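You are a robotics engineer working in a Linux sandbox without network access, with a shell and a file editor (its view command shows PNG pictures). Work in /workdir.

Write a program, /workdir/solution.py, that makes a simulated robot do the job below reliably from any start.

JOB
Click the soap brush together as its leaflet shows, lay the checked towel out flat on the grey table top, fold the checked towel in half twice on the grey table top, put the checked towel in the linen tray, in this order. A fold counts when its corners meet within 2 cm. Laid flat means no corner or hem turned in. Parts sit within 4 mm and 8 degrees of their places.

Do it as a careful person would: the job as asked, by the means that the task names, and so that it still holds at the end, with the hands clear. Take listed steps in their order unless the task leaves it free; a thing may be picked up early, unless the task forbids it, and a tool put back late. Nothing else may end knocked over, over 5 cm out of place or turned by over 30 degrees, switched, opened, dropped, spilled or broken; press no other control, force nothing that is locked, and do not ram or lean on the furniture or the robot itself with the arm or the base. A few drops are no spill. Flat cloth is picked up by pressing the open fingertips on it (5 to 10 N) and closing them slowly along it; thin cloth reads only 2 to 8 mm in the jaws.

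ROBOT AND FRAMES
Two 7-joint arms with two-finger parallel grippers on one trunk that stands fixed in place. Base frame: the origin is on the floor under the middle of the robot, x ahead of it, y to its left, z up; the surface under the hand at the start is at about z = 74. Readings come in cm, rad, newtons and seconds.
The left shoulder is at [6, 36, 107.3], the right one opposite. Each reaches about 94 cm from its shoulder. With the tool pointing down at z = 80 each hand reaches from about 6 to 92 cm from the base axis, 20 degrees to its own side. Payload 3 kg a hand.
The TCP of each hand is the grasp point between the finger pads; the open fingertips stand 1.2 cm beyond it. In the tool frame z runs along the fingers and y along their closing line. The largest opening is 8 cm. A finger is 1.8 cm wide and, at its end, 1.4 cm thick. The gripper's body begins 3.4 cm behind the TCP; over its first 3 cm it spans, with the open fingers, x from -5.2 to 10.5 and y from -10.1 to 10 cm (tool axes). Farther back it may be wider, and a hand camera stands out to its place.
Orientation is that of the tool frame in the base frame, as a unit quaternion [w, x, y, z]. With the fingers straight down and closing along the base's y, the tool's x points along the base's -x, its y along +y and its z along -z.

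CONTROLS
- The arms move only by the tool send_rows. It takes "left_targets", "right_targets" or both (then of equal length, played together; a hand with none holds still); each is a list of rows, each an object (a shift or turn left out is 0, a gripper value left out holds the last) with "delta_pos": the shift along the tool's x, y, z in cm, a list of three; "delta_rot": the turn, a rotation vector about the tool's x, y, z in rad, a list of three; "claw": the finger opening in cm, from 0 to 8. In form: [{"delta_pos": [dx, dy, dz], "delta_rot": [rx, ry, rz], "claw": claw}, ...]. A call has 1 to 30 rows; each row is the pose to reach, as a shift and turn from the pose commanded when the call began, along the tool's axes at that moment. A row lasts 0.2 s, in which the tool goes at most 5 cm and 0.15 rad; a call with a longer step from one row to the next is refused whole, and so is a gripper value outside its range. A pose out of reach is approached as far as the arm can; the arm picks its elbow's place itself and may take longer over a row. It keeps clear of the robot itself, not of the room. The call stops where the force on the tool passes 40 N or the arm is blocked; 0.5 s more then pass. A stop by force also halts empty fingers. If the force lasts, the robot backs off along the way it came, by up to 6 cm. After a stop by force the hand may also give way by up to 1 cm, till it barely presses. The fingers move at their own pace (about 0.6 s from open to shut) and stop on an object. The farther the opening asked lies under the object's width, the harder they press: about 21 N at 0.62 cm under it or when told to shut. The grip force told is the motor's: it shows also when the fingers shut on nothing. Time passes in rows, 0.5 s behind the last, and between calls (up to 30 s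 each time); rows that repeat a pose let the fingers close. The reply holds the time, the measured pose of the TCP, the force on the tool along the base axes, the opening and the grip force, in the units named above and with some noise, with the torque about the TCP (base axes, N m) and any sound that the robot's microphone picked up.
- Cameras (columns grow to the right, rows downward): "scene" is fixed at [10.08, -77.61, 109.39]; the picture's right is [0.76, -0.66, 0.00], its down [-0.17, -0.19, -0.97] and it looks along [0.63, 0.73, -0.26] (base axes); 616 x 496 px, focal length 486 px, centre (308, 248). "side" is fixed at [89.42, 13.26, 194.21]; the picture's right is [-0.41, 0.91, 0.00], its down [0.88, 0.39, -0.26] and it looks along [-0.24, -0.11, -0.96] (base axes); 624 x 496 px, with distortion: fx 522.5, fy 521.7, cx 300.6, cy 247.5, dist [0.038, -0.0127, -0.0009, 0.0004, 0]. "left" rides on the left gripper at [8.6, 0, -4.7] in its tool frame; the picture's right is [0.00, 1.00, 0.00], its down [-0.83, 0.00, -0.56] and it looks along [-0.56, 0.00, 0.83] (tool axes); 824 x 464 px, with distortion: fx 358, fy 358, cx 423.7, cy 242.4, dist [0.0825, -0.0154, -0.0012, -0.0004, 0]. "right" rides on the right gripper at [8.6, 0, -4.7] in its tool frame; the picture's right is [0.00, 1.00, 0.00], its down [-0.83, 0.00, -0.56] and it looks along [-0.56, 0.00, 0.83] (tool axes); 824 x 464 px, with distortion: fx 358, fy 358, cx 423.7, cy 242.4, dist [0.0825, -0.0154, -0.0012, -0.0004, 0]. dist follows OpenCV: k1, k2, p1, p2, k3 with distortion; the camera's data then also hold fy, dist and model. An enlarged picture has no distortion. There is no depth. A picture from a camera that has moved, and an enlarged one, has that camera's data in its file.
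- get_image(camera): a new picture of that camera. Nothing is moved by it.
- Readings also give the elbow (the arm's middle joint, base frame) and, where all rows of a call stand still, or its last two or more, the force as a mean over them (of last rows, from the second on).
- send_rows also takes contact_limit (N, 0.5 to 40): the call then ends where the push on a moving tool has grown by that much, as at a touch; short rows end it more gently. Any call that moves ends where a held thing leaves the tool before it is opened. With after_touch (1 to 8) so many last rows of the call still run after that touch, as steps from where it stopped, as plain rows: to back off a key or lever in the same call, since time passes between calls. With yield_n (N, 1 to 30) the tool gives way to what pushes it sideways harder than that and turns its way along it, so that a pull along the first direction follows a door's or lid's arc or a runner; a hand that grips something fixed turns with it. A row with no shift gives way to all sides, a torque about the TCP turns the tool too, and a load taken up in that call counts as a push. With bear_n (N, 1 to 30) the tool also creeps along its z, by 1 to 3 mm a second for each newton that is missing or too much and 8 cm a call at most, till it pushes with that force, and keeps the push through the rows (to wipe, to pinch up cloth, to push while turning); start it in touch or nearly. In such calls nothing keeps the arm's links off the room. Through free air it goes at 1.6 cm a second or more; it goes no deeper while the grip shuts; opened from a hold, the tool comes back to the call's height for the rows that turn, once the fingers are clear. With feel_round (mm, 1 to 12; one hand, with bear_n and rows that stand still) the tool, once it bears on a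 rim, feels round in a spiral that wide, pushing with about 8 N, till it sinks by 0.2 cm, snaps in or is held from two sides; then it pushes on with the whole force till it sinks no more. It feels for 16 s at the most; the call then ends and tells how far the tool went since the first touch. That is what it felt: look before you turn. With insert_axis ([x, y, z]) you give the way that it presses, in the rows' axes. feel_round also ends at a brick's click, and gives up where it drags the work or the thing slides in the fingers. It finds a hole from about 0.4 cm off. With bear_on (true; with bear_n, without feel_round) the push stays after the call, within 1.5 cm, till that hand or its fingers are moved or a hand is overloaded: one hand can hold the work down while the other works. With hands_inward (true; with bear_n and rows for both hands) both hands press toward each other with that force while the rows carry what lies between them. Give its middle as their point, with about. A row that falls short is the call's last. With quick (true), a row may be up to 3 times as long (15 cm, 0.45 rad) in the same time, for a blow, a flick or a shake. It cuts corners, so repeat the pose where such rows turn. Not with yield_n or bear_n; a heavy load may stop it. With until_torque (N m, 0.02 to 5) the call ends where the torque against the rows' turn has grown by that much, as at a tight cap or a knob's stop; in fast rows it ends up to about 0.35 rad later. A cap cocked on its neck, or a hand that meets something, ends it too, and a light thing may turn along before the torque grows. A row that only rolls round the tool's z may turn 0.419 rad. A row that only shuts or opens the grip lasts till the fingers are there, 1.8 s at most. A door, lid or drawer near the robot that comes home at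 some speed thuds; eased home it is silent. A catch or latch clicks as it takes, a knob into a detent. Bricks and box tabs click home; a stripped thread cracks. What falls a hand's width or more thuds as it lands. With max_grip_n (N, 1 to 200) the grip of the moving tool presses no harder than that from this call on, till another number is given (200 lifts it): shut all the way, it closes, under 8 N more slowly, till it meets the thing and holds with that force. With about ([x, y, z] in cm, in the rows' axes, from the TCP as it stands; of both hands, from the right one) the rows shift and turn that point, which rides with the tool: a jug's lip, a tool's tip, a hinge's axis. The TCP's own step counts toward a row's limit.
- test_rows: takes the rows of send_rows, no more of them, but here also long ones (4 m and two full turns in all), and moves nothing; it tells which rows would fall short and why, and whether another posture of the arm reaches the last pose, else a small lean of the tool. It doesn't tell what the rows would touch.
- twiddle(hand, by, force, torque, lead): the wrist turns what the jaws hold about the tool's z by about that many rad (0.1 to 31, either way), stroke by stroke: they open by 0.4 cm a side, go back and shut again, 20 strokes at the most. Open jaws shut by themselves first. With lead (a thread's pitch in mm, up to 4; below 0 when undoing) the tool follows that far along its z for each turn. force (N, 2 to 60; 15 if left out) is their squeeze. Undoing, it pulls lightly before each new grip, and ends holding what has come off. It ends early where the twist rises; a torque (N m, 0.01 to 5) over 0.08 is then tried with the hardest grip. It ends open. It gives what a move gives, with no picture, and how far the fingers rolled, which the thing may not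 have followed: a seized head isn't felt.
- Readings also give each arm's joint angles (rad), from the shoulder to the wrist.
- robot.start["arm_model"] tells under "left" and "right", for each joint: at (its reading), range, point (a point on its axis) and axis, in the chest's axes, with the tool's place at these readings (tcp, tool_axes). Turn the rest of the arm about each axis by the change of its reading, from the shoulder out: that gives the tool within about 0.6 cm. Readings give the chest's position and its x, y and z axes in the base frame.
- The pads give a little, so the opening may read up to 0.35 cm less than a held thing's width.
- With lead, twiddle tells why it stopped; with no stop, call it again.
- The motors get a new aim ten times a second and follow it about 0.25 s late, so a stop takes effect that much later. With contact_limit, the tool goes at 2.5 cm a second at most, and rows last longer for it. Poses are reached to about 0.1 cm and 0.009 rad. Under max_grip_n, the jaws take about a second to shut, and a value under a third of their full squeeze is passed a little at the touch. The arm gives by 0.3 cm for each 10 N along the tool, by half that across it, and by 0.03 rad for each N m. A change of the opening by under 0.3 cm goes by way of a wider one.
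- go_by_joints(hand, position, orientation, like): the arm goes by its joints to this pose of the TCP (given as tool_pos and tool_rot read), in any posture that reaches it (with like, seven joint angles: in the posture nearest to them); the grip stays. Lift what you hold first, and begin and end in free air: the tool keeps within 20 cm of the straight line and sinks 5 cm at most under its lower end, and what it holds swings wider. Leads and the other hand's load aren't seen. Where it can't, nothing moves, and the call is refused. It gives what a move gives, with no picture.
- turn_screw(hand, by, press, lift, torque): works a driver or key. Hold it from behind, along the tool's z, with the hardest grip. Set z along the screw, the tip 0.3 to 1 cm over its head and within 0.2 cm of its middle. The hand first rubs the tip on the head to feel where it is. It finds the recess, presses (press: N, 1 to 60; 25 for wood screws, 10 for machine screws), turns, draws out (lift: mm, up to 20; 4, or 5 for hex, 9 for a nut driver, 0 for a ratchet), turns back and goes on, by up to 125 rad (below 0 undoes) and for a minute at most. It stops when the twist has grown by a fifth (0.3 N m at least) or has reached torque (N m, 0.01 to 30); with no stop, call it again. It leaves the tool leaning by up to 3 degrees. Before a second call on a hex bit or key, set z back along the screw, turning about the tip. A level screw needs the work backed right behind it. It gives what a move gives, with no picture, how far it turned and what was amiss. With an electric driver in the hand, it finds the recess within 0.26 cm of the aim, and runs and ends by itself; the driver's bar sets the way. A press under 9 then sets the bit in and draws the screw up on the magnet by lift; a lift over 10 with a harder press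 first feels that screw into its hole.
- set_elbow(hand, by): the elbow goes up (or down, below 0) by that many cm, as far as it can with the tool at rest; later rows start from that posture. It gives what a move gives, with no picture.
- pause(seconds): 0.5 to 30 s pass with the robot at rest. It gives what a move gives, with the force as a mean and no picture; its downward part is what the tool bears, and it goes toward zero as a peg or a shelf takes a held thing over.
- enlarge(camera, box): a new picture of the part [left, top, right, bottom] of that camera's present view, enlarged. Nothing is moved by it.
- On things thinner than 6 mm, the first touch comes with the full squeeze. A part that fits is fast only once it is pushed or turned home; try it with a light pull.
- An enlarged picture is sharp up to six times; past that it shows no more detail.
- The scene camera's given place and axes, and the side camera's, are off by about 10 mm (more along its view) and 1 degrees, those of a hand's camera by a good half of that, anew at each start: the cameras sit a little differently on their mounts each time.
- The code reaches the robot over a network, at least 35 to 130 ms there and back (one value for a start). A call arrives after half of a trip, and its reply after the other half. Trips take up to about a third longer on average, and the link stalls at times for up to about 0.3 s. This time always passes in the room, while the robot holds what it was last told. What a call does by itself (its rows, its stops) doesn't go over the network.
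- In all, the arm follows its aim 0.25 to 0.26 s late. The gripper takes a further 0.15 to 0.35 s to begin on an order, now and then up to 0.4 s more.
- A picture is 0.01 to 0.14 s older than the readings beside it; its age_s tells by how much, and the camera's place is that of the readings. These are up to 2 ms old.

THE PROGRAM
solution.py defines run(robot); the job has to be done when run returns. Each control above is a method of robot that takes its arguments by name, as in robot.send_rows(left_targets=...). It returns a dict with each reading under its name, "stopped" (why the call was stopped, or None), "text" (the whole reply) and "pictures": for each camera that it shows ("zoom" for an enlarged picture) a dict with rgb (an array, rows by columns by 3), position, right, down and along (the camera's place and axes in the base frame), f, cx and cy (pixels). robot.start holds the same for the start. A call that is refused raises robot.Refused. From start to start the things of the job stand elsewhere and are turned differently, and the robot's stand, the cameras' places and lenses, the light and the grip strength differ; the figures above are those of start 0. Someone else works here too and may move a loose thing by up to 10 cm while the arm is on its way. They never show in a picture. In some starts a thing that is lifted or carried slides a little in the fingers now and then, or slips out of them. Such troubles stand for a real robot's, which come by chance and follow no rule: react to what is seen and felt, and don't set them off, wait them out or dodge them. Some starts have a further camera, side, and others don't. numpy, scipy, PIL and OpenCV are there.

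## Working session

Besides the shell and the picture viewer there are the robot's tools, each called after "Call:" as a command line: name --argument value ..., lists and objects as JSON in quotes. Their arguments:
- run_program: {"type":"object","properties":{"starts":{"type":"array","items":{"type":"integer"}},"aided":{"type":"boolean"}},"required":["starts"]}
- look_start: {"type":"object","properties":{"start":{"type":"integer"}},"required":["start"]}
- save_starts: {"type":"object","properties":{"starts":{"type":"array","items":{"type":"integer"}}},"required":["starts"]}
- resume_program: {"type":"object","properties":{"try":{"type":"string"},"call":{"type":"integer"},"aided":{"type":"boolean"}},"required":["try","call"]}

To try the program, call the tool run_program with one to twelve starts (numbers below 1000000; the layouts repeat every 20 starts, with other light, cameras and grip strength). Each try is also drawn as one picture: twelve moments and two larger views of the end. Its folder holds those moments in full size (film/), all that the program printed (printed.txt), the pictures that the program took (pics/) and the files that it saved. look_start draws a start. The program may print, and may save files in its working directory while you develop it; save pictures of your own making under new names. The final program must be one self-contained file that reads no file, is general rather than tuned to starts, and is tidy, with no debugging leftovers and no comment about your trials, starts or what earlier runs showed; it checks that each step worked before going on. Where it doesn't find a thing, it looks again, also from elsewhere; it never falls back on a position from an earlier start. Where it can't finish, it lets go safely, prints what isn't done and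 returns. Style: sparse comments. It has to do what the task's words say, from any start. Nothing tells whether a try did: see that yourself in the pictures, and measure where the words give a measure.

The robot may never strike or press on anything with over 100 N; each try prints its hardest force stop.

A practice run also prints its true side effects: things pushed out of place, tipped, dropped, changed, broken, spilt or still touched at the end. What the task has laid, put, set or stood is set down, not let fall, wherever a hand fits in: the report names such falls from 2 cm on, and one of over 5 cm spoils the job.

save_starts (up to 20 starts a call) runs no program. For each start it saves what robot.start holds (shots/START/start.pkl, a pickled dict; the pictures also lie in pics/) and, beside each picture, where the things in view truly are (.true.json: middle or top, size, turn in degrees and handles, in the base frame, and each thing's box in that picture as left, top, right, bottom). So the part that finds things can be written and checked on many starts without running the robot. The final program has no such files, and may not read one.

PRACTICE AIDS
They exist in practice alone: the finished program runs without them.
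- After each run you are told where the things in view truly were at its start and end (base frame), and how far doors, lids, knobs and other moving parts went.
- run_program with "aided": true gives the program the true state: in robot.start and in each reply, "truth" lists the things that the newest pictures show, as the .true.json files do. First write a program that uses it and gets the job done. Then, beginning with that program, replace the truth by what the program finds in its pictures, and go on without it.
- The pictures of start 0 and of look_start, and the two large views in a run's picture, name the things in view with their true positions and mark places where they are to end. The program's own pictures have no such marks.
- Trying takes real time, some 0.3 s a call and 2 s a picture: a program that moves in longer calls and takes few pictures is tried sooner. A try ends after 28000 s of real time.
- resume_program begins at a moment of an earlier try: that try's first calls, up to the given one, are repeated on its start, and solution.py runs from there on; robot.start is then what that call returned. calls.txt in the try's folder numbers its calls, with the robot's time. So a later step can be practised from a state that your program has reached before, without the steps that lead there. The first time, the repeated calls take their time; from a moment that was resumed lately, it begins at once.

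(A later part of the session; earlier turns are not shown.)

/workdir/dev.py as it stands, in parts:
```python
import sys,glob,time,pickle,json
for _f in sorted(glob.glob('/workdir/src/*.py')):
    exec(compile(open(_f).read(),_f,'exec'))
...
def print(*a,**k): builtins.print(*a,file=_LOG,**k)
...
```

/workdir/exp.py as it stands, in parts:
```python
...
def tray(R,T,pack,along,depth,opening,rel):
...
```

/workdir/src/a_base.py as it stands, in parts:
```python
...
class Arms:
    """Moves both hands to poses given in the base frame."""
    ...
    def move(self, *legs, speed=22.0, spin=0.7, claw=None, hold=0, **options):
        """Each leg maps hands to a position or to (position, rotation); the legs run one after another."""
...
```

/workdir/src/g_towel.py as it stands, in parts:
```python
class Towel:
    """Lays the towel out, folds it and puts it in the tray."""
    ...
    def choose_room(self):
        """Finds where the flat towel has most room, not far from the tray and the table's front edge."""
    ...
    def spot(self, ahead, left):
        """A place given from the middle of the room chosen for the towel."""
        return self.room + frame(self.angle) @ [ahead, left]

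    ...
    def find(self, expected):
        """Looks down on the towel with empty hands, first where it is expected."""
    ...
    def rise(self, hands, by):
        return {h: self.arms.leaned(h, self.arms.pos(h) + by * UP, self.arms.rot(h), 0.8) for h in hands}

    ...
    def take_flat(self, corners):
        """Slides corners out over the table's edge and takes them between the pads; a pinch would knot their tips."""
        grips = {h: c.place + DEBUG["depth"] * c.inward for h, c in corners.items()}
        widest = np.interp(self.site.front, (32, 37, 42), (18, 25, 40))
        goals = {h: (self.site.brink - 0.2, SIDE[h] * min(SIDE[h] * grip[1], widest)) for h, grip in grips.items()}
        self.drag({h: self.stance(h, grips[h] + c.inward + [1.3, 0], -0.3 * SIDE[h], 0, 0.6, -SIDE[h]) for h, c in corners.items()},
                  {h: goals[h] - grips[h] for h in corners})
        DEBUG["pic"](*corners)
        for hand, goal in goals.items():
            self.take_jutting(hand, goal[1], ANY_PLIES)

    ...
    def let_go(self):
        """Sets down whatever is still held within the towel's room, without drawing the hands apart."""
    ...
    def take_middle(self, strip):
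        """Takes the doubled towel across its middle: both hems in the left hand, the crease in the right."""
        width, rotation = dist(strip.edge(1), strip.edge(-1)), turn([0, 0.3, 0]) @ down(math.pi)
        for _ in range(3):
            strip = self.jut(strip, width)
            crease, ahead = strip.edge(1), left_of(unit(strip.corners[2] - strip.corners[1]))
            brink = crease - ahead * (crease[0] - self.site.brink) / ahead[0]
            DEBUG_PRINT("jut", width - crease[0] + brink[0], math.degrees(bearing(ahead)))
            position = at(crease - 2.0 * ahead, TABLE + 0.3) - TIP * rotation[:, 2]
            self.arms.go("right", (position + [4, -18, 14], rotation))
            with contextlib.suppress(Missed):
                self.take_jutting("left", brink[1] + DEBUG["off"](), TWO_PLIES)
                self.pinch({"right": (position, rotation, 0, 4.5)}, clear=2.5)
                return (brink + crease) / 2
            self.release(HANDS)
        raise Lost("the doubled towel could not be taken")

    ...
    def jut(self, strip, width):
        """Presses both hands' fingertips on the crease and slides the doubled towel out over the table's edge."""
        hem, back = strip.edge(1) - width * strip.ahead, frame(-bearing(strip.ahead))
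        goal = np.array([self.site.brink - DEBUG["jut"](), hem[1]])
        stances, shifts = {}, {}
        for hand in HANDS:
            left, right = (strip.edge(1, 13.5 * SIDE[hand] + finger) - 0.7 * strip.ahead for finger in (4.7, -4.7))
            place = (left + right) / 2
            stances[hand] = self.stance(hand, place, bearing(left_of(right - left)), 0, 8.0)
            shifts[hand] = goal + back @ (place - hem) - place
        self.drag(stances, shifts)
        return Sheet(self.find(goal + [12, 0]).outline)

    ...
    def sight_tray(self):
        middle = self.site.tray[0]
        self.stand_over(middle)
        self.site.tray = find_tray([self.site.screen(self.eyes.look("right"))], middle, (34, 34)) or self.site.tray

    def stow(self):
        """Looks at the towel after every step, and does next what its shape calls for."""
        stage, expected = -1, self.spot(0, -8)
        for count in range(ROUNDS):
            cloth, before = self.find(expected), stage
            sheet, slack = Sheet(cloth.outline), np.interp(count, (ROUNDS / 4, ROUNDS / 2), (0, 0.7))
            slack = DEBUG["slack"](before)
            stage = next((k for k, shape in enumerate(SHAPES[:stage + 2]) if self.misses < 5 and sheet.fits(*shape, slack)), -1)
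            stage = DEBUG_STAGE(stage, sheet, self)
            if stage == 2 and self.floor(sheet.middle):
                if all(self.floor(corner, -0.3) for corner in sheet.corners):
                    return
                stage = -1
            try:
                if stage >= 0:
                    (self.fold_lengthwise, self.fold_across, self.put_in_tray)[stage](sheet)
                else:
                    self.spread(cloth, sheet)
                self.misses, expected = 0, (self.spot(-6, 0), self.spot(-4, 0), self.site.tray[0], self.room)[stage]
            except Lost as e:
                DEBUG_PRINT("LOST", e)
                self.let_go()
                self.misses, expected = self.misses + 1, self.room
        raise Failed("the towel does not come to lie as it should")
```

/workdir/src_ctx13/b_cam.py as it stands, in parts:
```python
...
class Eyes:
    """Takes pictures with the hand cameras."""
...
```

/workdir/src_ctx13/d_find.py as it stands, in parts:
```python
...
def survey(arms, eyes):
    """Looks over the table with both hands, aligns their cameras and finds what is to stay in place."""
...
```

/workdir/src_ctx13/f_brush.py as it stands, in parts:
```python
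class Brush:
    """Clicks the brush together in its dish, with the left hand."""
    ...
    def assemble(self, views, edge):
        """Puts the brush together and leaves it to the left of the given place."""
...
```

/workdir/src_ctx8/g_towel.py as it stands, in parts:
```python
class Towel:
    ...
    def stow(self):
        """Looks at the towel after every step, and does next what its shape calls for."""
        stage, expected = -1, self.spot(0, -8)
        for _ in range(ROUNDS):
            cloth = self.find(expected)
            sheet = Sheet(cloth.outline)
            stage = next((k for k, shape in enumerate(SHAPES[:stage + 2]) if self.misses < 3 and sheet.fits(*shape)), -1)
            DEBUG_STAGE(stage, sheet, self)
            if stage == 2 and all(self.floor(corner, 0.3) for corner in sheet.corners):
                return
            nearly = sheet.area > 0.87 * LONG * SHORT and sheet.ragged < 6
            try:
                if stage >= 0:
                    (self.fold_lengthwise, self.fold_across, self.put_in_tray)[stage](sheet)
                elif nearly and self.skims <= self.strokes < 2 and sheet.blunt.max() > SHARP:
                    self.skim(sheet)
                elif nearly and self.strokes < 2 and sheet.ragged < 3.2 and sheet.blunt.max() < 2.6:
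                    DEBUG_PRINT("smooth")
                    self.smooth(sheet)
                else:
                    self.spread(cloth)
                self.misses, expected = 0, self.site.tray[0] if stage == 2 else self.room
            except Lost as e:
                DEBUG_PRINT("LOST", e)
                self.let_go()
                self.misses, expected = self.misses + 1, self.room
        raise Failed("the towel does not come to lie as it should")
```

```bash
cd /workdir && cat src/d_find.py src/f_brush.py
```

```text
class Part:
    """A round part of the brush: its outline as (radius, height) and how its colour differs from the table's."""

    def __init__(self, name, profile, tone, grip=0.0, width=0.0, seat=0.0, clicks=False, from_inside=False):
        self.name, self.profile, self.tone = name, profile, np.array(tone, float)
        self.grip, self.width, self.seat, self.clicks = grip, width, seat, clicks
        self.radius, self.height = np.max(profile, axis=0)
        self.points = np.vstack([circle(*ring) for ring in profile])
        self.loose, self.tight = (0.0, width + 0.7) if from_inside else (min(8.0, 2 * self.radius + 2.2), 0.0)

    def outline(self, view, foot):
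        """Points on the part's silhouette and their outward directions."""
        points = self.points + foot
        uv = view.pixels(points)
        hull = cv2.convexHull(uv.astype(np.float32), returnPoints=False)[:, 0]
        hull = np.append(hull, hull[0])
        run = lengths_along(uv[hull])
        rim = resampled(points[hull], run, np.linspace(0, run[-1], 64, endpoint=False))
        outward = unit(np.cross(np.roll(rim, 1, 0) - np.roll(rim, -1, 0), rim - view.eye))
        return rim, outward * np.sign(((rim - rim.mean(0)) * outward).sum())

    def fit(self, view, foot, reach=1.5):
        """The place near the given one where the outline fits best, and how well it does."""
        pixel = dist(foot, view.eye) / view.lens[0, 0]
        for span in (reach, reach / 4, reach / 16):
            rim, outward = self.outline(view, foot)
            shifts = lattice(np.linspace(-span, span, 15), np.linspace(-span, span, 15), (0,))
            scores = view.edges(rim + shifts[:, None], max(span / 7, 2 * pixel, 0.08) * outward, self.tone)[0]
            foot = foot + shifts[scores.argmax()]
        return foot, scores.max()


DISH = Part("dish", ((4.25, 0), (4.1, 1.85), (3.95, 2.0)), (0, 0, -10))
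HEAD = Part("head", ((2.7, 1.7), (2.7, 2.75), (1.75, 4.1), (1.6, 4.3)), (8, -14, -3), 3.1, 3.5, 0.8)
SEAL = Part("seal", ((2.4, 0.05), (2.4, 0.3), (2.25, 0.4)), (-4, 0, -2), -0.3, 0.5, 3.7, from_inside=True)
CHAMBER = Part("chamber", ((2.45, 0), (2.6, 2.45), (2.05, 3.55), (1.3, 4.4)), (0, 30, 0), 1.4, 5.1, 4.2, True)
TOP = Part("push top", ((1.75, 0), (1.8, 1.1), (1.05, 1.9)), (0, 10, 0), 0.35, 3.5, 8.0, True)
PARTS = (DISH, HEAD, SEAL, CHAMBER, TOP)
DISH_PLAY = 0.25


def find_part(views, part, site):
    """Where the part stands on the table, if the views agree on its outline."""
    gap = 0.25 * np.hypot(*np.mgrid[-22:23, -22:23]) - part.radius
    band = np.float32(-np.sign(gap) * (np.abs(gap) < 0.6) / (gap + part.radius + 0.01))
    options = []
    for view in views:
        plan = Plan(view, (site.front + 24, site.left - 33), (28, 38), TABLE + 0.6 * part.height, 0.25)
        seen = plan.seen & site.on_table(plan.xy)
        if seen.any():
            layer = np.dstack(tones(plan.rgb, 0.5)) @ part.tone
            spot = cv2.filter2D(np.float32(seen * np.clip(layer - np.median(layer[seen]), -2, 7)), -1, band)
            peaks = spot == ndimage.maximum_filter(spot, 13)
            feet = [at(place, TABLE) for place in plan.xy[peaks][np.argsort(-spot[peaks])[:20]]]
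            for foot in [f for f in feet if site.gaps(f) > 0][:4]:
                foot = part.fit(view, foot, 2.0)[0]
                options.append((np.mean(sorted(part.fit(v, foot, 0.8)[1] for v in views)[-2:]), foot[:2]))
    DEBUG['options'] = options
    score, place = max(options, key=lambda o: o[0], default=(0, None))
    return place if score > 0.6 else None


def find_rest(view, place):
    """The middle and the bearing of the brown rest, if the seal at this place lies on it."""
    plan = Plan(view, place, (6, 6), TABLE + 0.3, 0.05)
    warm = tones(plan.rgb, 1.5)[2]
    brown = opened(plan.seen & (warm > np.median(warm[plan.seen]) + 0.4), 3)
    if brown.sum() * plan.cell ** 2 < 12:
        return None
    pieces = blobs(closed(brown, 10))
    box = cv2.boxPoints(cv2.minAreaRect(plan.xy[pieces[0]].astype(np.float32))).astype(float)
    angle = wrap(bearing(max(box[1] - box[0], box[2] - box[1], key=np.linalg.norm)), math.pi)
    return (box.mean(0), angle) if dist(box.mean(0), place) < 2.0 else None


def agreed(views, lines, outward):
    """The row of points along which most views show an edge; edges at other depths shift from view to view."""
    scores, shares = np.moveaxis([view.edges(lines, outward) for view in views], 1, 0)
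    seen = shares > 0.5
    return (scores * seen).sum(0) / (seen.sum(0) + 1.0)


def find_tray(views, middle=(65, 0), half=(42, 75)):
    """The middle of the wooden tray and the bearing of its long side."""
    votes = seen = 0
    for view in views:
        plan = Plan(view, middle, half, TABLE + TRAY_RIM, 0.25)
        warm = tones(plan.rgb)[2]
        votes = votes + plan.seen * np.clip((warm - np.percentile(warm[plan.seen], 20) - 0.2) / 0.3, 0, 1)
        seen = seen + plan.seen
    wood = np.float32(votes / np.maximum(seen, 1))
    offsets = -plan.cell * np.moveaxis(np.mgrid[-84:85, -84:85], 0, -1)
    options = []
    for angle in np.radians(np.arange(-90, 90, 2)):
        gap = box_gap(np.abs(offsets @ frame(angle)) - TRAY_HALF)
        band = np.float32(-np.clip(gap / 0.3, -1, 1) * (np.abs(gap) < 1.5))
        score = cv2.filter2D(wood, -1, band / band[band > 0].sum())
        options.append((score.max(), plan.xy.reshape(-1, 2)[score.argmax()], angle))
    score, place, angle = max(options, key=lambda o: o[0])
    DEBUG['tray'] = score
    return (place, angle) if score > 0.3 else None


def find_leaflet(views, points):
    """The middle of the leaflet's foot and the bearing toward its back, from the points seen on its print."""
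    points = points[(points[:, 2] > TABLE + 6) & (points[:, 2] < TABLE + LEAFLET_HEIGHT) & (np.abs(points[:, :2]).max(1) < 130)]
    options = []
    for angle in np.arange(-0.5, 0.5, 0.01):
        feet = np.sort(points[:, :2] @ heading(angle) - (points[:, 2] - TABLE) * math.tan(LEAFLET_LEAN))
        counts = np.searchsorted(feet, feet + 0.3) - np.searchsorted(feet, feet - 0.3)
        options += [(counts.max(), feet[counts.argmax()], angle)] if len(feet) else []
    count, foot, angle = max(options, default=(0, 0, 0))
    if count < 20:
        return None
    local = points[:, :2] @ frame(angle)
    printed = local[np.abs(local[:, 0] - (points[:, 2] - TABLE) * math.tan(LEAFLET_LEAN) - foot) < 0.5, 1]
    middles = np.percentile(printed, (2, 98)).mean() + np.arange(-8, 8, 0.2)
    slope = np.array([[foot + z * math.tan(LEAFLET_LEAN), 0, TABLE + z] for z in np.arange(1, 25, 0.5)])
    axes = turn([0, 0, angle]).T
    scores = sum(agreed(views, (slope + lattice((0,), middles + side, (0,))[:, None]) @ axes, 0.4 * axes[1])
                 for side in (-LEAFLET_HALF, LEAFLET_HALF))
    DEBUG['leaf'] = (count, scores.max())
    return frame(angle) @ [foot, middles[scores.argmax()]], angle


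def find_edge(views, start, end, outward, reach):
    """How far a line on the table can be shifted outward until all of it lies on the table's edge."""
    shifts, outward = np.arange(0, reach, 0.2), at(outward, 0)
    pieces = np.linspace(at(start, TABLE), at(end, TABLE), 120).reshape(12, 10, 3)
    scores = np.percentile(agreed(views, pieces + shifts[:, None, None, None] * outward, 0.4 * outward), 15, axis=1)
    first = np.argmax(scores > 0.7 * scores.max())
    DEBUG[reach] = (scores[:max(1,first-5)].max(), scores[first:first + 6].max(), scores.max())
    return shifts[first + scores[first:first + 6].argmax()]


def find_table(views, tray):
    """The x of the table's front edge and the y of its left edge, each less a margin."""
    x, y = tray + [-16, 55]
    x -= find_edge(views, (x, y - 55), (x, y + 12), (-1, 0), 30) - 1.0
    y += find_edge(views, (x, y), (x + 35, y), (0, 1), 45) - 1.0
    return x, y


def survey(arms, eyes):
    """Looks over the table with both hands, aligns their cameras and finds what is to stay in place."""
    views = [eyes.look(h) for h in HANDS]
    arms.move({h: at(arms.pos(h), TABLE + 34) for h in HANDS})
    for x, y, distance, yaw, pitch, roll in ((78, 12, 60, 0.3, 0.3, 0), (68, 0, 50, 0.9, 0, 0.15),
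                                             (64, 0, 50, -0.3, -0.45, 0.55), (58, 18, 50, -0.6, -0.8, 0.15),
                                             (52, 26, 56, 0, -0.55, 0), (70, 22, 62, 0, -0.35, 0)):
        poses = {}
        for hand in HANDS:
            rotation = turn([-SIDE[hand] * roll, 0, 0]) @ down(-SIDE[hand] * yaw, pitch)
            poses[hand] = (at((x, SIDE[hand] * y), TABLE) - rotation @ (CAMERA + distance * CAMERA_AXIS), rotation)
        arms.move(poses, hold=1)
        views += [eyes.look(h) for h in HANDS]
    eyes.mounts, points = fit_mounts(views, HANDS * (len(views) // 2))
    tray = find_tray(views[-4:]) or find_tray(views)
    leaflet = find_leaflet(views, points)
    if not tray or not leaflet:
        raise Failed("the tray or the leaflet shows in none of the views")
    return Site(*find_table(views, tray[0]), tray, leaflet), views[-6::2]


class Brush:
    """Clicks the brush together in its dish, with the left hand."""

    HAND = "left"
    YAWS = np.arange(-1.6, 1.61, 0.2)

    def __init__(self, arms, eyes, site):
        self.arms, self.eyes, self.site = arms, eyes, site
        self.stack = [DISH]
        self.yaw = self.pitch = 0.0

    def top(self):
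        return max(part.seat + part.height for part in self.stack)

    def note(self, part, place):
        self.site.posts[part] = (place[:2], part.radius, self.top() if part is DISH else part.height)

    def take_stock(self, views):
        """Notes where the dish, the loose parts and the heap of cloth lie."""
        site = self.site
        site.posts = {}
        for part in (DISH, CHAMBER, TOP, SEAL, HEAD):
            views = [site.screen(view) for view in views]
            if part is HEAD:
                cloth = Cloth(Plan(views[-1], (site.front + 22, site.left - 50), (22, 30), TABLE + 1, 0.15))
                places = cloth.plan.xy[::16, ::16][closed(cloth.stripes & cloth.mask, 18)[::16, ::16]]
                site.posts.update({("cloth", k): (place, 1.8, 3.0) for k, place in enumerate(places)})
            place = None if part in self.stack[1:] else find_part(views, part, site)
            if place is not None:
                self.note(part, place)

    def place_of(self, part):
        """Where the part lies; if that isn't known, looks over the table from several sides."""
        for shift in (0, -14, 8):
            if part in self.site.posts:
                break
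            views = []
            self.arms.go(self.HAND, self.arms.leaned(self.HAND, self.arms.pos(self.HAND) + [-4, 0, 12], down()), claw=8)
            for left, yaw in ((-16, 0.5), (-34, -0.5)):
                middle = at((self.site.front + 20, self.site.left + left + shift), TABLE)
                self.arms.go(self.HAND, self.eyes.pose_for(self.HAND, middle, 46, yaw + shift / 30), hold=1)
                views.append(self.eyes.look(self.HAND))
            self.take_stock(views)
        if part not in self.site.posts:
            raise Failed(f"the {part.name} does not stand on the table")
        return self.site.posts[part][0]

    def pose(self, place, height, yaw=None):
        """The pose with the fingertips at this height over the table."""
        rotation = down(self.yaw if yaw is None else yaw, self.pitch)
        return at(place, TABLE + height + 0.6 * abs(math.sin(self.pitch))) - TIP * rotation[:, 2], rotation

    def go(self, *stops, **options):
        return self.arms.go(self.HAND, *(self.pose(*stop) for stop in stops), **options)

    def tips(self):
        position, rotation = self.arms.pose(self.HAND)
        return position + TIP * rotation[:, 2] - (TABLE + 0.6 * abs(math.sin(self.pitch))) * UP

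    def choose(self, *grips):
        """Sets the least pitch that reaches every grip (place, height, opening, yaws, things meant); gives their yaws."""
        for self.pitch in np.arange(0, 0.7, 0.04):
            options = [[(min(self.site.room_for(*self.pose(place, height, yaw), opening, meant), 1.5) - 0.3 * abs(yaw), yaw)
                        for yaw in yaws if self.arms.slack(self.HAND, *self.pose(place, height, yaw)) > 1.2
                        and abs(self.arms.wrist(self.HAND, place, yaw)) < WRIST_PLAY]
                       for place, height, opening, yaws, meant in grips]
            if all(options):
                return [max(o)[1] for o in options]
        raise Failed("a part of the brush is out of reach")

    def hover(self, place, height, yaw, **options):
        """Goes over everything else to a place."""
        arms, now = self.arms, self.tips()
        line = np.linspace(at(now, TABLE), at(place, TABLE), 12)
        passed = [top for middle, radius, top in self.site.posts.values()
                  if np.linalg.norm(line[:, :2] - middle, axis=1).min() < radius + 7]
        over = max(height, max(passed, default=0) + 2.0)
        up = arms.leaned(self.HAND, arms.pos(self.HAND) + max(0, over - now[2]) * UP, arms.rot(self.HAND), 0.5)
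        self.yaw = yaw
        return arms.go(self.HAND, up, self.pose(place, over), self.pose(place, height), hold=1, **options)

    def look(self, place, height):
        return self.eyes.look(self.HAND, at(place, TABLE) + lattice((-6, 6), (-6, 6), (0, height)))

    def sight(self, view, part, place, lift):
        """The exact place of a part that was expected here."""
        foot, score = part.fit(view, at(place, TABLE + lift))
        DEBUG_PRINT("sight", part.name, foot[:2], foot[:2] - place, round(score, 2))
        if score < 0.55:
            self.site.posts.pop(DISH if part in self.stack else part, None)
            raise Lost(f"the {part.name} is not where it was")
        return foot[:2]

    def sight_stack(self, view):
        part = [p for p in self.stack if p is not SEAL][-1]
        place = self.sight(view, part, self.site.posts[DISH][0], part.seat)
        self.note(DISH, place)
        return place

    def holds(self, part):
        return abs(self.arms.width(self.HAND) - part.width) < 0.4

    def fetch(self, part):
        """Grips a loose part; returns where the fingertips did, and the yaw for putting it on."""
        self.place_of(DISH)
        place = self.place_of(part)
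        yaw, put_yaw = self.choose((place, max(part.grip, 0), part.loose, self.YAWS, (part, "rest")),
                                   (self.place_of(DISH), part.seat + part.grip, part.loose, self.YAWS, (DISH, part)))
        self.hover(place, part.height + 5, yaw, claw=part.loose)
        view = self.look(place, part.height)
        rest = find_rest(view, place) if part is SEAL else None
        self.site.rest = rest or self.site.rest
        lift = REST_HEIGHT if rest else 0.0
        place = self.sight(view, part, place, lift)
        self.note(part, place)
        self.go((place, lift + part.height + 0.8))
        self.go((place, lift + part.grip), contact_limit=3)
        height = self.tips()[2]
        foot, score = part.fit(self.look(place, part.height), at(place, TABLE + lift))
        DEBUG_PRINT("before grip", part.name, foot[:2] - place, round(score, 2), height)
        if score > 0.4 and dist(foot[:2], place) < 0.7 and height < lift + max(part.grip, 0) + 0.4:
            self.arms.grip([self.HAND], part.tight)
            if self.holds(part):
                return (self.tips()[:2], height, yaw), put_yaw
        raise Lost(f"the {part.name} was missed")

    def put_on(self, part, home, yaw):
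        """Carries the held part over the stack and lowers it till it sits."""
        arms = self.arms
        offset = (self.site.posts.pop(part)[0] - home[0]) @ heading(self.yaw)
        place = self.site.posts[DISH][0]
        self.hover(place, max(self.top() + 5, part.grip + 6.2), yaw, speed=15)
        if not self.holds(part):
            raise Lost(f"the {part.name} slipped out")
        view = self.look(place, self.top())
        view.hide(part.points * [1.1, 1.1, 1] + at(self.tips(), TABLE + self.tips()[2] - part.grip - 0.5))
        aim = self.sight_stack(view) - offset * heading(yaw)
        self.go((aim, self.top() + max(part.grip, 0) + 1.8), speed=10)
        arms.heard = ""
        self.go((aim, part.seat + part.grip - 0.5), speed=2, contact_limit=3)
        DEBUG_PRINT("touch", part.name, self.tips() - at(aim, part.seat + part.grip), arms.heard)
        if not self.holds(part):
            raise Lost(f"the {part.name} slipped out")
        if part.clicks and "snap" not in arms.heard:
            arms.grip([self.HAND], *[None] * 5, bear_n=11, feel_round=4)
            DEBUG_PRINT("felt", part.name, self.tips() - at(aim, part.seat + part.grip), arms.heard)
            if "snap" not in arms.heard:
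                raise Lost(f"the {part.name} did not click")

    def put_back(self, part, home):
        place, height, yaw = home
        self.hover(place, max(self.top() + 2, 6.2) + part.grip, yaw, speed=15)
        self.go((place, height + 2))
        self.go((place, height - 0.3), contact_limit=3)
        self.note(part, place)

    def seat_seal(self):
        """Presses the seal down round the boss; where it hangs on the boss's edge, wipes it off with one finger."""
        boss = HEAD.seat + HEAD.height
        pressed = False
        self.go((self.tips(), self.tips()[2] + 2), speed=6)
        for swing in (0, 0.6, -1.2, -0.6, 1.2) * 2:
            place = self.place_of(DISH)
            yaw, = self.choose((place, SEAL.seat, 4.0, (swing, swing / 2), (DISH,)))
            self.hover(place, boss + 5, yaw, claw=8)
            view = self.look(place, boss)
            place = self.sight_stack(view)
            ring = circle(2.17, SEAL.seat + 0.3)
            ring = ring[ring @ unit((view.eye - at(place, 0)) * [1, 1, 0]) > -0.3]
            crown, collar = (view.sample(p + at(place, TABLE))[0][:, 0] for p in (circle(1.45, boss), ring))
            hangs, shows = crown.min() < crown.max() - 0.6, np.mean(collar < crown.max() - 0.9)
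            DEBUG_PRINT("seal hangs", hangs, shows)
            if not hangs and (shows == 0 or (shows == 1 and pressed)):
                return shows == 1
            if hangs:
                middle = place + 4.7 * left_of(heading(yaw))
                self.go((middle, boss + 1.2), speed=10, hold=1)
                self.go((middle, boss + 0.15), contact_limit=3)
                height = self.tips()[2]
                DEBUG_PRINT("stir", height - boss)
                self.go(*((middle + min(1.0, a / 3) * heading(a), height) for a in np.arange(1, 10, 0.6)),
                        (middle, height), (middle, boss + 1.5), speed=4)
            self.go((place, boss + 1.5), speed=10, claw=3.95, hold=3)
            self.go((place, SEAL.seat - 0.3), speed=2, contact_limit=4)
            DEBUG_PRINT("tamp", self.tips() - at(place, SEAL.seat))
            pressed = self.tips()[2] < SEAL.seat + SEAL.height + 0.3
            self.go((place, boss + 1.5), speed=10)
        raise Failed("the seal does not go down round the head's boss")

    def mount(self, part):
        for _ in range(8):
            home = None
            try:
                home, yaw = self.fetch(part)
                self.put_on(part, home, yaw)
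            except Lost as e:
                DEBUG_PRINT("LOST", e)
                if home and self.holds(part):
                    self.put_back(part, home)
            self.arms.grip([self.HAND], part.loose)
            if home and self.sits(part):
                self.stack.append(part)
                self.site.posts.pop(part, None)
                self.note(DISH, self.site.posts[DISH][0])
                return
        raise Failed(f"the {part.name} could not be put on")

    def sits(self, part):
        """Whether the part shows in its place on the stack."""
        top = max(self.top(), part.seat + part.height)
        for _ in range(3):
            with contextlib.suppress(Lost):
                if part is SEAL:
                    return self.seat_seal()
                place = self.place_of(DISH)
                yaw, = self.choose((place, top, 8.0, self.YAWS, (DISH,)))
                self.hover(place, top + 5, yaw, claw=8)
                view = self.look(place, top)
                foot, score = part.fit(view, at(place, TABLE + part.seat))
                DEBUG_PRINT("sits", part.name, foot[:2] - place, score)
                self.note(DISH, foot if score > 0.55 else self.sight_stack(view))
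                return score > 0.55
        return False

    def take_hold(self, part, *later):
        """Grips a part of the finished brush and presses it home; returns where the fingertips then are."""
        place, height, opening = self.place_of(DISH), max(part.seat + part.grip, self.top() - 3.7), 2 * part.radius + 2.2
        yaw = self.choose(*((p, height, opening, self.YAWS, (DISH,)) for p in (place, *later)))[0]
        self.hover(place, self.top() + 4, yaw, claw=opening)
        place = self.sight_stack(self.look(place, self.top()))
        self.go((place, self.top() + 0.8))
        if not self.go((place, height), contact_limit=3):
            self.arms.grip([self.HAND], 0)
        if not self.holds(part):
            raise Lost("the brush was missed")
        tips = self.tips()
        self.go((tips, tips[2] - 0.25), speed=1, hold=1)
        return tips

    def let_go(self):
        self.arms.grip([self.HAND], 8)
        self.go((self.tips(), self.top() + 4))

    def way_aside(self, edge):
        """Two straight slides that take the dish well to the left of the given place."""
        site, start = self.site, at(self.place_of(DISH), TABLE)
        places = lattice(site.front + np.arange(5, 33, 1.5), site.left - np.arange(4.5, 44, 1.5), (TABLE,))
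        least = min(DISH.radius + 0.8, site.gaps(start, (DISH,)) - 0.1)

        def open_to(end):
            return site.gaps(np.linspace(end, places, 16), (DISH,)).min(0) > least

        first = np.linalg.norm(places - start, axis=1)
        merit = np.minimum(places[:, 1] - edge[1], 17) - 0.1 * np.abs(places[:, 0] - edge[0]) - 0.05 * first
        reached = open_to(start)
        for goal in places[np.argsort(-merit)]:
            second = np.linalg.norm(places - goal, axis=1)
            usable = site.gaps(goal, (DISH,)) > DISH.radius + 1 and reached & open_to(goal) & (second > 2.5)
            if np.any(usable):
                return places[usable][np.argmin((first + second)[usable]), :2], goal[:2]
        raise Failed("the brush can't be slid out of the towel's way")

    def slide_aside(self, edge):
        """Draws the dish along by the brush and sets the brush back in its middle."""
        via, goal = self.way_aside(edge)
        planned = self.site.posts[DISH][0]
        tips = self.take_hold(CHAMBER, via, goal)
        if dist(tips[:2], planned) > 1.5:
            raise Lost("the brush has been moved")
        middle = goal - DISH_PLAY * unit(goal - via)
        self.go(*((place, tips[2] + 0.55) for place in (tips, via, goal)), speed=7, hold=2)
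        self.go((middle, tips[2] + 0.3), (middle, tips[2]), speed=1, hold=1)
        self.note(DISH, middle)
        if not self.holds(CHAMBER):
            raise Lost("the brush slipped out")

    def holds_together(self):
        """Lifts the brush a little by its top and looks whether the head comes along."""
        tips = self.take_hold(TOP)
        before, low = self.eyes.look(self.HAND), self.tips()
        self.go((tips, tips[2] + 1.1), speed=3, hold=1)
        after, lift = self.eyes.look(self.HAND), self.tips() - low
        self.go((tips, tips[2]), speed=2, hold=1)
        side = np.vstack([circle(2.6, z) for z in np.arange(2.4, 4.3, 0.1)])
        side = side[side @ unit((before.eye - tips) * [1, 1, 0]) > 2] + at(tips, TABLE)
        rose, stayed = (np.abs(after.sample(side + shift)[0] - before.sample(side)[0]).mean() for shift in (lift, 0))
        DEBUG_PRINT("pull", rose, stayed, lift)
        return rose < stayed

    def assemble(self, views, edge):
        """Puts the brush together and leaves it to the left of the given place."""
        self.take_stock(views)
        self.arms.go("right", (np.array([38, -46, TABLE + 36]), down()))
        for part in PARTS[1:]:
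            self.mount(part)
        for _ in range(5):
            fast = False
            with contextlib.suppress(Lost):
                self.slide_aside(edge)
                self.let_go()
                fast = self.holds_together()
            self.let_go()
            if fast and self.sits(TOP):
                self.site.posts = {DISH: self.site.posts[DISH]}
                return
        raise Failed("the brush does not hold together")
```

```bash
cd /workdir && cp -r src src_ctx14 && mkdir -p tail && cat > tail/run.py <<'EOF'


def run(robot):
    arms = Arms(robot)
    eyes = Eyes(robot, arms)
    towel, undone = None, "the brush is not clicked together and the towel is not folded and put away"
    try:
        site, views = survey(arms, eyes)
        towel = Towel(arms, eyes, site)
        Brush(arms, eyes, site).assemble(views, towel.spot(0, LONG / 2))
        undone = "the towel does not lie folded in the tray"
        towel.sight_tray()
        towel.choose_room()
        towel.stow()
        print("Done: the brush is together and the towel lies folded in the tray.")
    except (Failed, Lost, robot.Refused) as reason:
        print(f"Not done: {undone} ({reason}).")
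        with contextlib.suppress(robot.Refused):
            if towel:
                towel.let_go()
                arms.move(towel.rise(HANDS, 15))
EOF
cat > build.py <<'EOF'
import glob,re,sys
s=''.join(open(f).read() for f in sorted(glob.glob('/workdir/src/*.py')))+open('/workdir/tail/run.py').read()
for a,b in (('DEBUG["jut"]()','JUT'),(' + DEBUG["off"]()',' - 1.4'),('DEBUG["depth"]','1.9'),(' as e:',':'),
            ('cloth, before = self.find(expected), stage','cloth = self.find(expected)')):
    s=s.replace(a,b)
s='\n'.join(l for l in s.split('\n') if 'DEBUG' not in l)
s='"""Clicks the soap brush together, then lays the checked towel out, folds it twice and puts it in the tray."""\n'+s
compile(s,'final','exec')
open('/workdir/final.py','w').write(s); print(len(s.split('\n')),'lines; longest',max(map(len,s.split('\n'))))
EOF
python3 build.py; python3 -m pyflakes final.py 2>&1 | head; grep -n DEBUG src/*.py | grep -v DEBUG_PRINT | cut -c1-150; cat src/b_cam.py
```

```text
1621 lines; longest 139
python3.13: No module named pyflakes
src/d_find.py:60:    DEBUG['options'] = options
src/d_find.py:102:    DEBUG['tray'] = score
src/d_find.py:124:    DEBUG['leaf'] = (count, scores.max())
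src/d_find.py:134:    DEBUG[reach] = (scores[:max(1,first-5)].max(), scores[first:first + 6].max(), scores.max())
src/g_towel.py:160:        DEBUG["pic"](hand)
src/g_towel.py:166:        grips = {h: c.place + DEBUG["depth"] * c.inward for h, c in corners.items()}
src/g_towel.py:171:        DEBUG["pic"](*corners)
src/g_towel.py:301:        DEBUG["pic"](*HANDS)
src/g_towel.py:373:                    DEBUG["pic"](*HANDS)
src/g_towel.py:430:                self.take_jutting("left", brink[1] + DEBUG["off"](), TWO_PLIES)
src/g_towel.py:454:        DEBUG["pic"](*HANDS)
src/g_towel.py:456:        DEBUG["pic"](*HANDS)
src/g_towel.py:463:        goal = np.array([self.site.brink - DEBUG["jut"](), hem[1]])
src/g_towel.py:503:            slack = DEBUG["slack"](before)
src/g_towel.py:505:            stage = DEBUG_STAGE(stage, sheet, self)


class View:
    """A picture with the place of its camera; mount corrects that place (shift and turn, camera axes)."""

    def __init__(self, picture, mount=None):
        self.rgb = np.asarray(picture["rgb"], np.uint8)
        self.lens = np.array([[picture["f"], 0, picture["cx"] - 0.5],
                              [0, picture.get("fy", picture["f"]), picture["cy"] - 0.5], [0, 0, 1]], float)
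        self.warp = np.array(picture.get("dist", np.zeros(5)), float)
        self.told = (np.array(picture["position"], float),
                     np.array([picture["right"], picture["down"], picture["along"]], float).T)
        self.clear = np.ones(self.rgb.shape[:2], np.uint8)
        self.remount(np.zeros(6) if mount is None else mount)

    def remount(self, mount):
        self.eye = self.told[0] + self.told[1] @ mount[:3]
        self.axes = self.told[1] @ turn(mount[3:])

    def pixels(self, points):
        q = (np.asarray(points, float) - self.eye) @ self.axes
        x, y = (np.clip(q[..., i] / np.maximum(q[..., 2], 1e-3), -1.5, 1.5) for i in (0, 1))
        k1, k2, p1, p2, k3 = self.warp
        rr = x * x + y * y
        gain = 1 + rr * (k1 + rr * (k2 + rr * k3))
        u = x * gain + 2 * p1 * x * y + p2 * (rr + 2 * x * x)
        v = y * gain + p1 * (rr + 2 * y * y) + 2 * p2 * x * y
        return np.stack([self.lens[0, 0] * u + self.lens[0, 2], self.lens[1, 1] * v + self.lens[1, 2]], -1)

    def own_rays(self, pixels):
        flat = cv2.undistortPointsIter(np.asarray(pixels, float).reshape(-1, 1, 2), self.lens, self.warp, None, None,
                                       (cv2.TERM_CRITERIA_COUNT, 20, 0)).reshape(-1, 2)
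        rays = np.column_stack([flat, np.ones(len(flat))])
        return rays / np.linalg.norm(rays, axis=1, keepdims=True)

    def rays(self, pixels):
        return self.own_rays(pixels) @ self.axes.T

    def hide(self, points):
        """Marks the outline of a convex body as not to be looked at."""
        if ((points - self.eye) @ self.axes[:, 2]).min() > 0.5:
            cv2.fillConvexPoly(self.clear, cv2.convexHull(self.pixels(points).astype(np.int32)), 0)

    def tones(self):
        return np.dstack(tones(self.rgb))

    def sample(self, points):
        """The tones at a table of points, and whether each is in sight."""
        uv = self.pixels(points).astype(np.float32).reshape(-1, points.shape[-2], 2)
        return (cv2.remap(self.tones, uv, None, cv2.INTER_LINEAR, borderMode=cv2.BORDER_REPLICATE).reshape(points.shape),
                cv2.remap(self.clear, uv, None, cv2.INTER_NEAREST).reshape(points.shape[:-1]) > 0)

    def edges(self, points, outward, tone=None):
        """For each row of points, how plainly an edge runs along it (at most 1), and the share of it in sight."""
        (inside, a), (outside, b) = self.sample(points - outward), self.sample(points + outward)
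        step = 10 * np.linalg.norm(inside - outside, axis=-1) if tone is None else (inside - outside) @ np.array(tone)
        seen = a & b
        return (seen * step / (1 + np.abs(step))).sum(-1) / np.maximum(seen.sum(-1), 0.5 * seen.shape[-1]), seen.mean(-1)

    def slide(self, point, z):
        """The point at height z on the line of sight through the given one."""
        ray = np.asarray(point, float) - self.eye
        return self.eye + ray * ((z - self.eye[2]) / ray[..., 2:])


def meet(eyes, rays):
    """The points nearest to bundles of lines; both arrays are (points, lines, 3)."""
    across = np.eye(3) - rays[..., :, None] * rays[..., None, :]
    return np.linalg.solve(across.sum(1) + 1e-9 * np.eye(3), (across @ eyes[..., None]).sum(1))[..., 0]


def match_features(views):
    """Pairs of sight lines to the same spots: (view, view, own ray, own ray) as arrays."""
    sift = cv2.SIFT_create(900, contrastThreshold=0.025)
    found = []
    for view in views:
        keys, codes = sift.detectAndCompute(cv2.cvtColor(view.rgb, cv2.COLOR_RGB2GRAY), None)
        found.append((view.own_rays(np.array([k.pt for k in keys]) - 0.25), codes) if len(keys) > 9 else None)
    pairs = []
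    for i, j in itertools.combinations([k for k, f in enumerate(found) if f], 2):
        base = unit(views[j].eye - views[i].eye)
        normals = np.cross(base, found[i][0] @ views[i].axes.T)
        normals /= np.linalg.norm(normals, axis=1, keepdims=True)
        near = (np.abs(normals @ (found[j][0] @ views[j].axes.T).T) < 0.06).astype(np.uint8)
        for two in cv2.BFMatcher().knnMatch(found[i][1], found[j][1], 2, near):
            if len(two) == 2 and two[0].distance < 0.7 * two[1].distance:
                pairs.append((i, j, found[i][0][two[0].queryIdx], found[j][0][two[0].trainIdx]))
    return [np.array(column) for column in zip(*pairs)]


def fit_mounts(views, owners):
    """Finds how the hand cameras sit, so that sight lines meet. Returns the mounts and the points seen."""
    pairs = match_features(views)
    if not pairs or len(pairs[0]) < 60:
        raise Failed("the hand cameras see too little to be aligned")
    index = np.column_stack(pairs[:2])
    own = np.stack(pairs[2:], 1)

    def lines(x):
        for view, hand in zip(views, owners):
            view.remount(x[:6] if hand == "left" else x[6:])
        axes = np.array([v.axes for v in views])[index]
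        return np.array([v.eye for v in views])[index], (axes @ own[..., None])[..., 0]

    def gaps(x):
        eyes, rays = lines(x)
        base = eyes[:, 1] - eyes[:, 0]
        n0, n1 = np.cross(base, rays[:, 0]), np.cross(base, rays[:, 1])
        return 358 * (n0 * rays[:, 1]).sum(1) / np.sqrt((n0 ** 2).sum(1) + (n1 ** 2).sum(1))

    prior = 0.3 / np.tile([0.5, 0.5, 0.5, 0.01, 0.01, 0.01], 2)
    x = np.zeros(12)
    for scale in (3.0, 1.0, 0.4):
        x = optimize.least_squares(lambda v: np.concatenate([gaps(v), prior * v]), x, loss="cauchy", f_scale=scale,
                                   x_scale=1 / prior, max_nfev=15).x
    eyes, rays = lines(x)
    sound = (np.abs(gaps(x)) < 0.7) & ((rays[:, 0] * rays[:, 1]).sum(1) < 0.99)
    return {"left": x[:6], "right": x[6:]}, meet(eyes[sound], rays[sound])


class Plan:
    """A picture redrawn on a level plane as seen from above, x upward and y to the left."""

    def __init__(self, view, middle, half, z, cell=0.1):
        self.view, self.z, self.cell = view, z, cell
        self.origin = np.asarray(middle, float)[:2] + half
        rows, cols = np.mgrid[:int(2 * half[0] / cell), :int(2 * half[1] / cell)]
        self.xy = np.stack([self.origin[0] - cell * rows, self.origin[1] - cell * cols], -1)
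        uv = view.pixels(np.dstack([self.xy, np.full(rows.shape, z)])).astype(np.float32)
        self.rgb = cv2.remap(view.rgb, uv, None, cv2.INTER_LINEAR, borderMode=cv2.BORDER_REPLICATE)
        self.seen = cv2.remap(view.clear, uv, None, cv2.INTER_NEAREST) > 0

    def place(self, pixels):
        return self.origin - self.cell * np.asarray(pixels, float)[..., ::-1]

    def pixel(self, places):
        return ((self.origin - np.asarray(places, float)[..., :2]) / self.cell)[..., ::-1]

    def sample(self, layer, places):
        p = self.pixel(places)
        return ndimage.map_coordinates(np.asarray(layer, np.float32), [p[..., 1], p[..., 0]], order=1)


def disc(radius):
    size = 2 * int(round(radius)) + 1
    return cv2.getStructuringElement(cv2.MORPH_ELLIPSE, (size, size))


def clearance(mask):
    """Each pixel's distance from the mask."""
    return cv2.distanceTransform((~mask).astype(np.uint8), cv2.DIST_L2, 5)


def closed(mask, radius):
    return clearance(clearance(mask) > radius) > radius


def opened(mask, radius):
    return cv2.morphologyEx(mask.astype(np.uint8), cv2.MORPH_OPEN, disc(radius)) > 0


def blobs(mask, least=1):
    """The connected pieces of a mask, largest first."""
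    count, labels, stats, _ = cv2.connectedComponentsWithStats(mask.astype(np.uint8))
    order = sorted(range(1, count), key=lambda k: -stats[k, cv2.CC_STAT_AREA])
    return [labels == k for k in order[:25] if stats[k, cv2.CC_STAT_AREA] >= least]


def blur(layer, sigma):
    return cv2.GaussianBlur(np.asarray(layer, np.float32), (0, 0), sigma)


def tones(rgb, sigma=0.8):
    """Brightness, greenness and warmth on a log scale, on which shading changes only the first."""
    r, g, b = np.moveaxis(np.log(blur(rgb, sigma) + 3), -1, 0)
    return (r + g + b) / 3, g - (r + b) / 2, r - b


def spread_over(layer, known, sigma):
    """A smooth continuation of a layer from where it is known."""
    small = [cv2.resize(np.float32(a), None, fx=0.125, fy=0.125, interpolation=cv2.INTER_AREA)
             for a in (layer * known, known)]
    level = float(np.median(layer[known])) if known.any() else float(np.median(layer))
    field = (blur(small[0], sigma / 8) + 1e-3 * level) / (blur(small[1], sigma / 8) + 1e-3)
    return cv2.resize(field, layer.shape[::-1])


class Eyes:
    """Takes pictures with the hand cameras."""

    SIGHT = unit([-0.44, 0.0, 0.90])

    def __init__(self, robot, arms):
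        self.robot, self.arms = robot, arms
        self.mounts = {h: np.zeros(6) for h in HANDS}
        self.first = {h: (robot.start["pictures"][h], *arms.pose(h)) for h in HANDS}

    def pose_for(self, hand, target, distance, yaw=0.0, pitch=-0.45):
        """A pose from which the target is seen clear of the fingers, from as steep as the arm allows."""
        for lean in np.arange(pitch, 0.9, 0.05):
            rotation = down(yaw, lean)
            position = np.asarray(target, float) - rotation @ (CAMERA + distance * self.SIGHT)
            if self.arms.extent(hand, position, rotation) < ARM_LENGTH - 3.0:
                break
        return position, rotation

    def look(self, hand, points=None):
        """A view from this hand, enlarged to the given points if there are any."""
        position, rotation = self.arms.pose(hand)
        if points is None:
            picture = self.robot.get_image(camera=hand)["pictures"][hand]
        else:
            picture, p0, r0 = self.first[hand]
            uv = View(picture, self.mounts[hand]).pixels((points - position) @ rotation @ r0.T + p0)
            size = np.array(picture["rgb"].shape[1::-1])
            low = np.clip(uv.min(0), 0, size - 80)
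            high = np.clip(uv.max(0), low + 80, size)
            picture = self.robot.enlarge(camera=hand, box=[int(v) for v in (*low, *high)])["pictures"]["zoom"]
        view = View(picture, self.mounts[hand])
        for side in (-1, 1):
            inner = self.arms.width(hand) / 2 - 0.2
            finger = np.vstack([lattice((-1.1, 1.1), (inner, inner + 1.9), (-0.5, TIP + 0.1)),
                                lattice((-1.3, 1.3), (inner, inner + 3.6), (-3.4,))])
            view.hide(finger * [1, side, 1] @ rotation.T + position)
        position, rotation = self.arms.pose(OTHER[hand])
        view.hide(lattice((-5, 5), (-10.5, 10.5), (-12, -3)) @ rotation.T + position)
        return view
```

```bash
cd /workdir && cat > chir.py <<'EOF'
import glob,re,sys,numpy as np,ast
lo=int(sys.argv[1])
for d in sorted(glob.glob('runs/*')):
    n=int(d.split('/')[1][:3])
    if n<lo: continue
    try: L=open(d+'/log.txt').read().split('\n')
    except: continue
    C=None; ch=None; pairs=''; pin=[]
    for l in L:
        if l.startswith('     truth'):
            C=np.array(ast.literal_eval(l.split('truth')[1].strip())[0])
        if 'pinched' in l: pin.append(l.split('pinched')[1].strip())
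        if l.startswith('STAGE 0') and C is not None:
            a,b=C[1]-C[0],C[3]-C[0]; ch='+' if a[0]*b[1]-a[1]*b[0]>0 else '-'
        if l.startswith('STAGE') and 'PAIRS' in l: pairs=l.split('PAIRS')[1]; pin=[]
        if l.startswith('STAGE') and 'SPREAD' in l and pairs:
            print(d[5:],ch,re.sub(r' +',' ',pairs+' | '+','.join(pin)+' | '+l.split('SPREAD')[1]+' '+' '.join(re.findall(r'[LW]\[.*?\]|b\d\.\d',l)))); pairs=''
EOF
python3 chir.py 140
```

```text
145_start79 None  [-0.2 -0.3] [-0.3 -0.3] | l 0.29,r 0.48 | 3.0 [-1.1 -0.8 1. 0.9] L[24.4 23.6] W[18.7 17.6] b1.7
146_start79 None  [-0.2 -0.3] [-0.3 -0.3] | l 0.27,r 0.48 | 1.3 [-0.2 -0.1 -0.1 0.4] L[24.2 23.7] W[17.3 17.1] b0.9
151_start107 +  L01 [-0.1 -0.3] [-0.2 -0.1] | l 0.26,r 0.5 | 1.3 x[-0.2 -0.1 0.2 0. ] y[-0.4 -0.4 0.6 0.3] L[24.3 23.4] W[17.5 16.8] b0.5
158_start114 -  L23 [ 0.1 -0.2] [-0.4 -0.2] | l 0.28,r 0.41 | 2.3 x[-0.2 -0.1 1.1 -0.7] y[-0.2 -0.3 1. -0.4] L[24.2 23.6] W[18.1 16.9] b1.2
158_start119 -  L23 [-0.1 0.5] [-0.3 0.4] | l 0.26,r 0.45 | 3.9 x[ 0.2 1.7 -0.2 -1.6] y[ 0.5 0.6 0.3 -1.5] L[24.1 23.8] W[17.1 16.8] b1.3
159_start119 None  L23 [-0.1 0.5] [-0.3 0.4] | l 0.28,r 0.43 | 4.0 x[ 0.4 2. -0.9 -1.3] y[ 0.9 1. -0.6 -1.3] L[24.2 23.2] W[18.1 16.7] b1.5
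160_start119 None  L23 [-0.1 0.5] [-0.3 0.4] | l 0.29,r 0.43 | 4.8 x[-1.2 -1.4 1.6 1. ] y[-1. -1.8 1.9 0.8] L[24.2 24.7] W[19.2 17.1] b2.5
161_start119 None  L23 [-0.1 0.5] [-0.3 0.4] | l 0.27,r 0.41 | 1.5 x[-0.2 -0.4 0.6 0.2] y[ 0.1 -0.5 0.5 -0.2] L[24. 23.8] W[17.1 16.6] b0.7
162_start79 None  L01 [-0.2 -0.3] [-0.3 -0.3] | l 0.28,r 0.47 | 2.5 x[-0.1 1.5 -0.8 -0.7] y[-0.1 0.7 -0.2 -0.5] L[24.2 23.8] W[17.9 17. ] b1.1
164_start123 -  L23 [-0.2 -0.1] [-0.3 -0.1] | l 0.26,r 0.45 | 2.5 x[-0.2 -0.6 1.3 -0.6] y[ 0.1 -0.3 0.9 -0.6] L[24.1 24.2] W[17.7 16.8] b1.1
164_start124 +  L01 [-0.1 0. ] [-0.1 0. ] | l 0.26,r 0.46 | 1.5 x[ 0.7 0.6 -0.7 -0.5] y[ 0.2 -0.1 -0.2 0. ] L[23.8 24.1] W[16.7 16.8] b0.4
164_start125 +  L01 [ 0.4 -1.3] [-0.2 -0.1] | l 0.27,r 0.37 | 1.4 x[-0.1 0.9 -0.4 -0.4] y[-0.3 0. 0.1 0.1] L[24. 23.6] W[17. 16.9] b0.5
164_start126 -  L23 [-0.2 0.2] [-0.4 -0.2] | l 0.28,r 0.44 | 6.7 x[ 3.1 0.9 -3.3 -0.6] y[-0.2 0.1 1.8 -1.6] L[22.3 20.8] W[14.7 14.9] b4.0
164_start127 -  L23 [-0.1 0.2] [-0.4 0. ] | l 0.27,r 0.46 | 2.5 x[-0.3 -0.5 1.3 -0.5] y[ 0.1 -0.3 1. -0.7] L[24.1 24.2] W[17.8 16.8] b1.1
164_start128 +  L23 [ 0.1 -0.3] [ 0.1 -0.4] | l 0.28,r 0.44 | 1.4 x[-0.3 -0.8 0.6 0.4] y[ 0.1 -0.1 0. -0.1] L[24.3 24.2] W[16.8 16.8] b0.6
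164_start128 -  L23 [-0.4 1.4] [1.2 1.6] | l 0.27,r 0.22 | 2.7 x[-1.5 -0.6 1. 1.1] y[-0.4 -0.4 0.4 0.4] L[24. 24.6] W[17.2 16.3] b1.2
164_start131 -  L23 [0. 0.] [-0.4 0.2] | l 0.24,r 0.4 | 3.8 x[ 2. 1.4 -1.6 -1.8] y[-0.1 0.9 -0.2 -0.7] L[14.2 17.6] W[16.6 15. ] b2.6
165_start79 None  L01 [-0.2 -0.3] [-0.3 -0.3] | l 0.3,r 0.48 | 2.0 x[-0.6 1. -0.3 -0.2] y[-0.9 0.2 0.6 0.2] L[24. 24.1] W[17.1 16.8] b0.6
166_start123 None  L23 [-0.2 -0.1] [-0.3 -0.1] | l 0.25,r 0.4 | 2.3 x[-0.3 -0.5 1.3 -0.5] y[-0.2 -0.5 1. -0.4] L[23.8 24.4] W[17.8 16.8] b1.0
```

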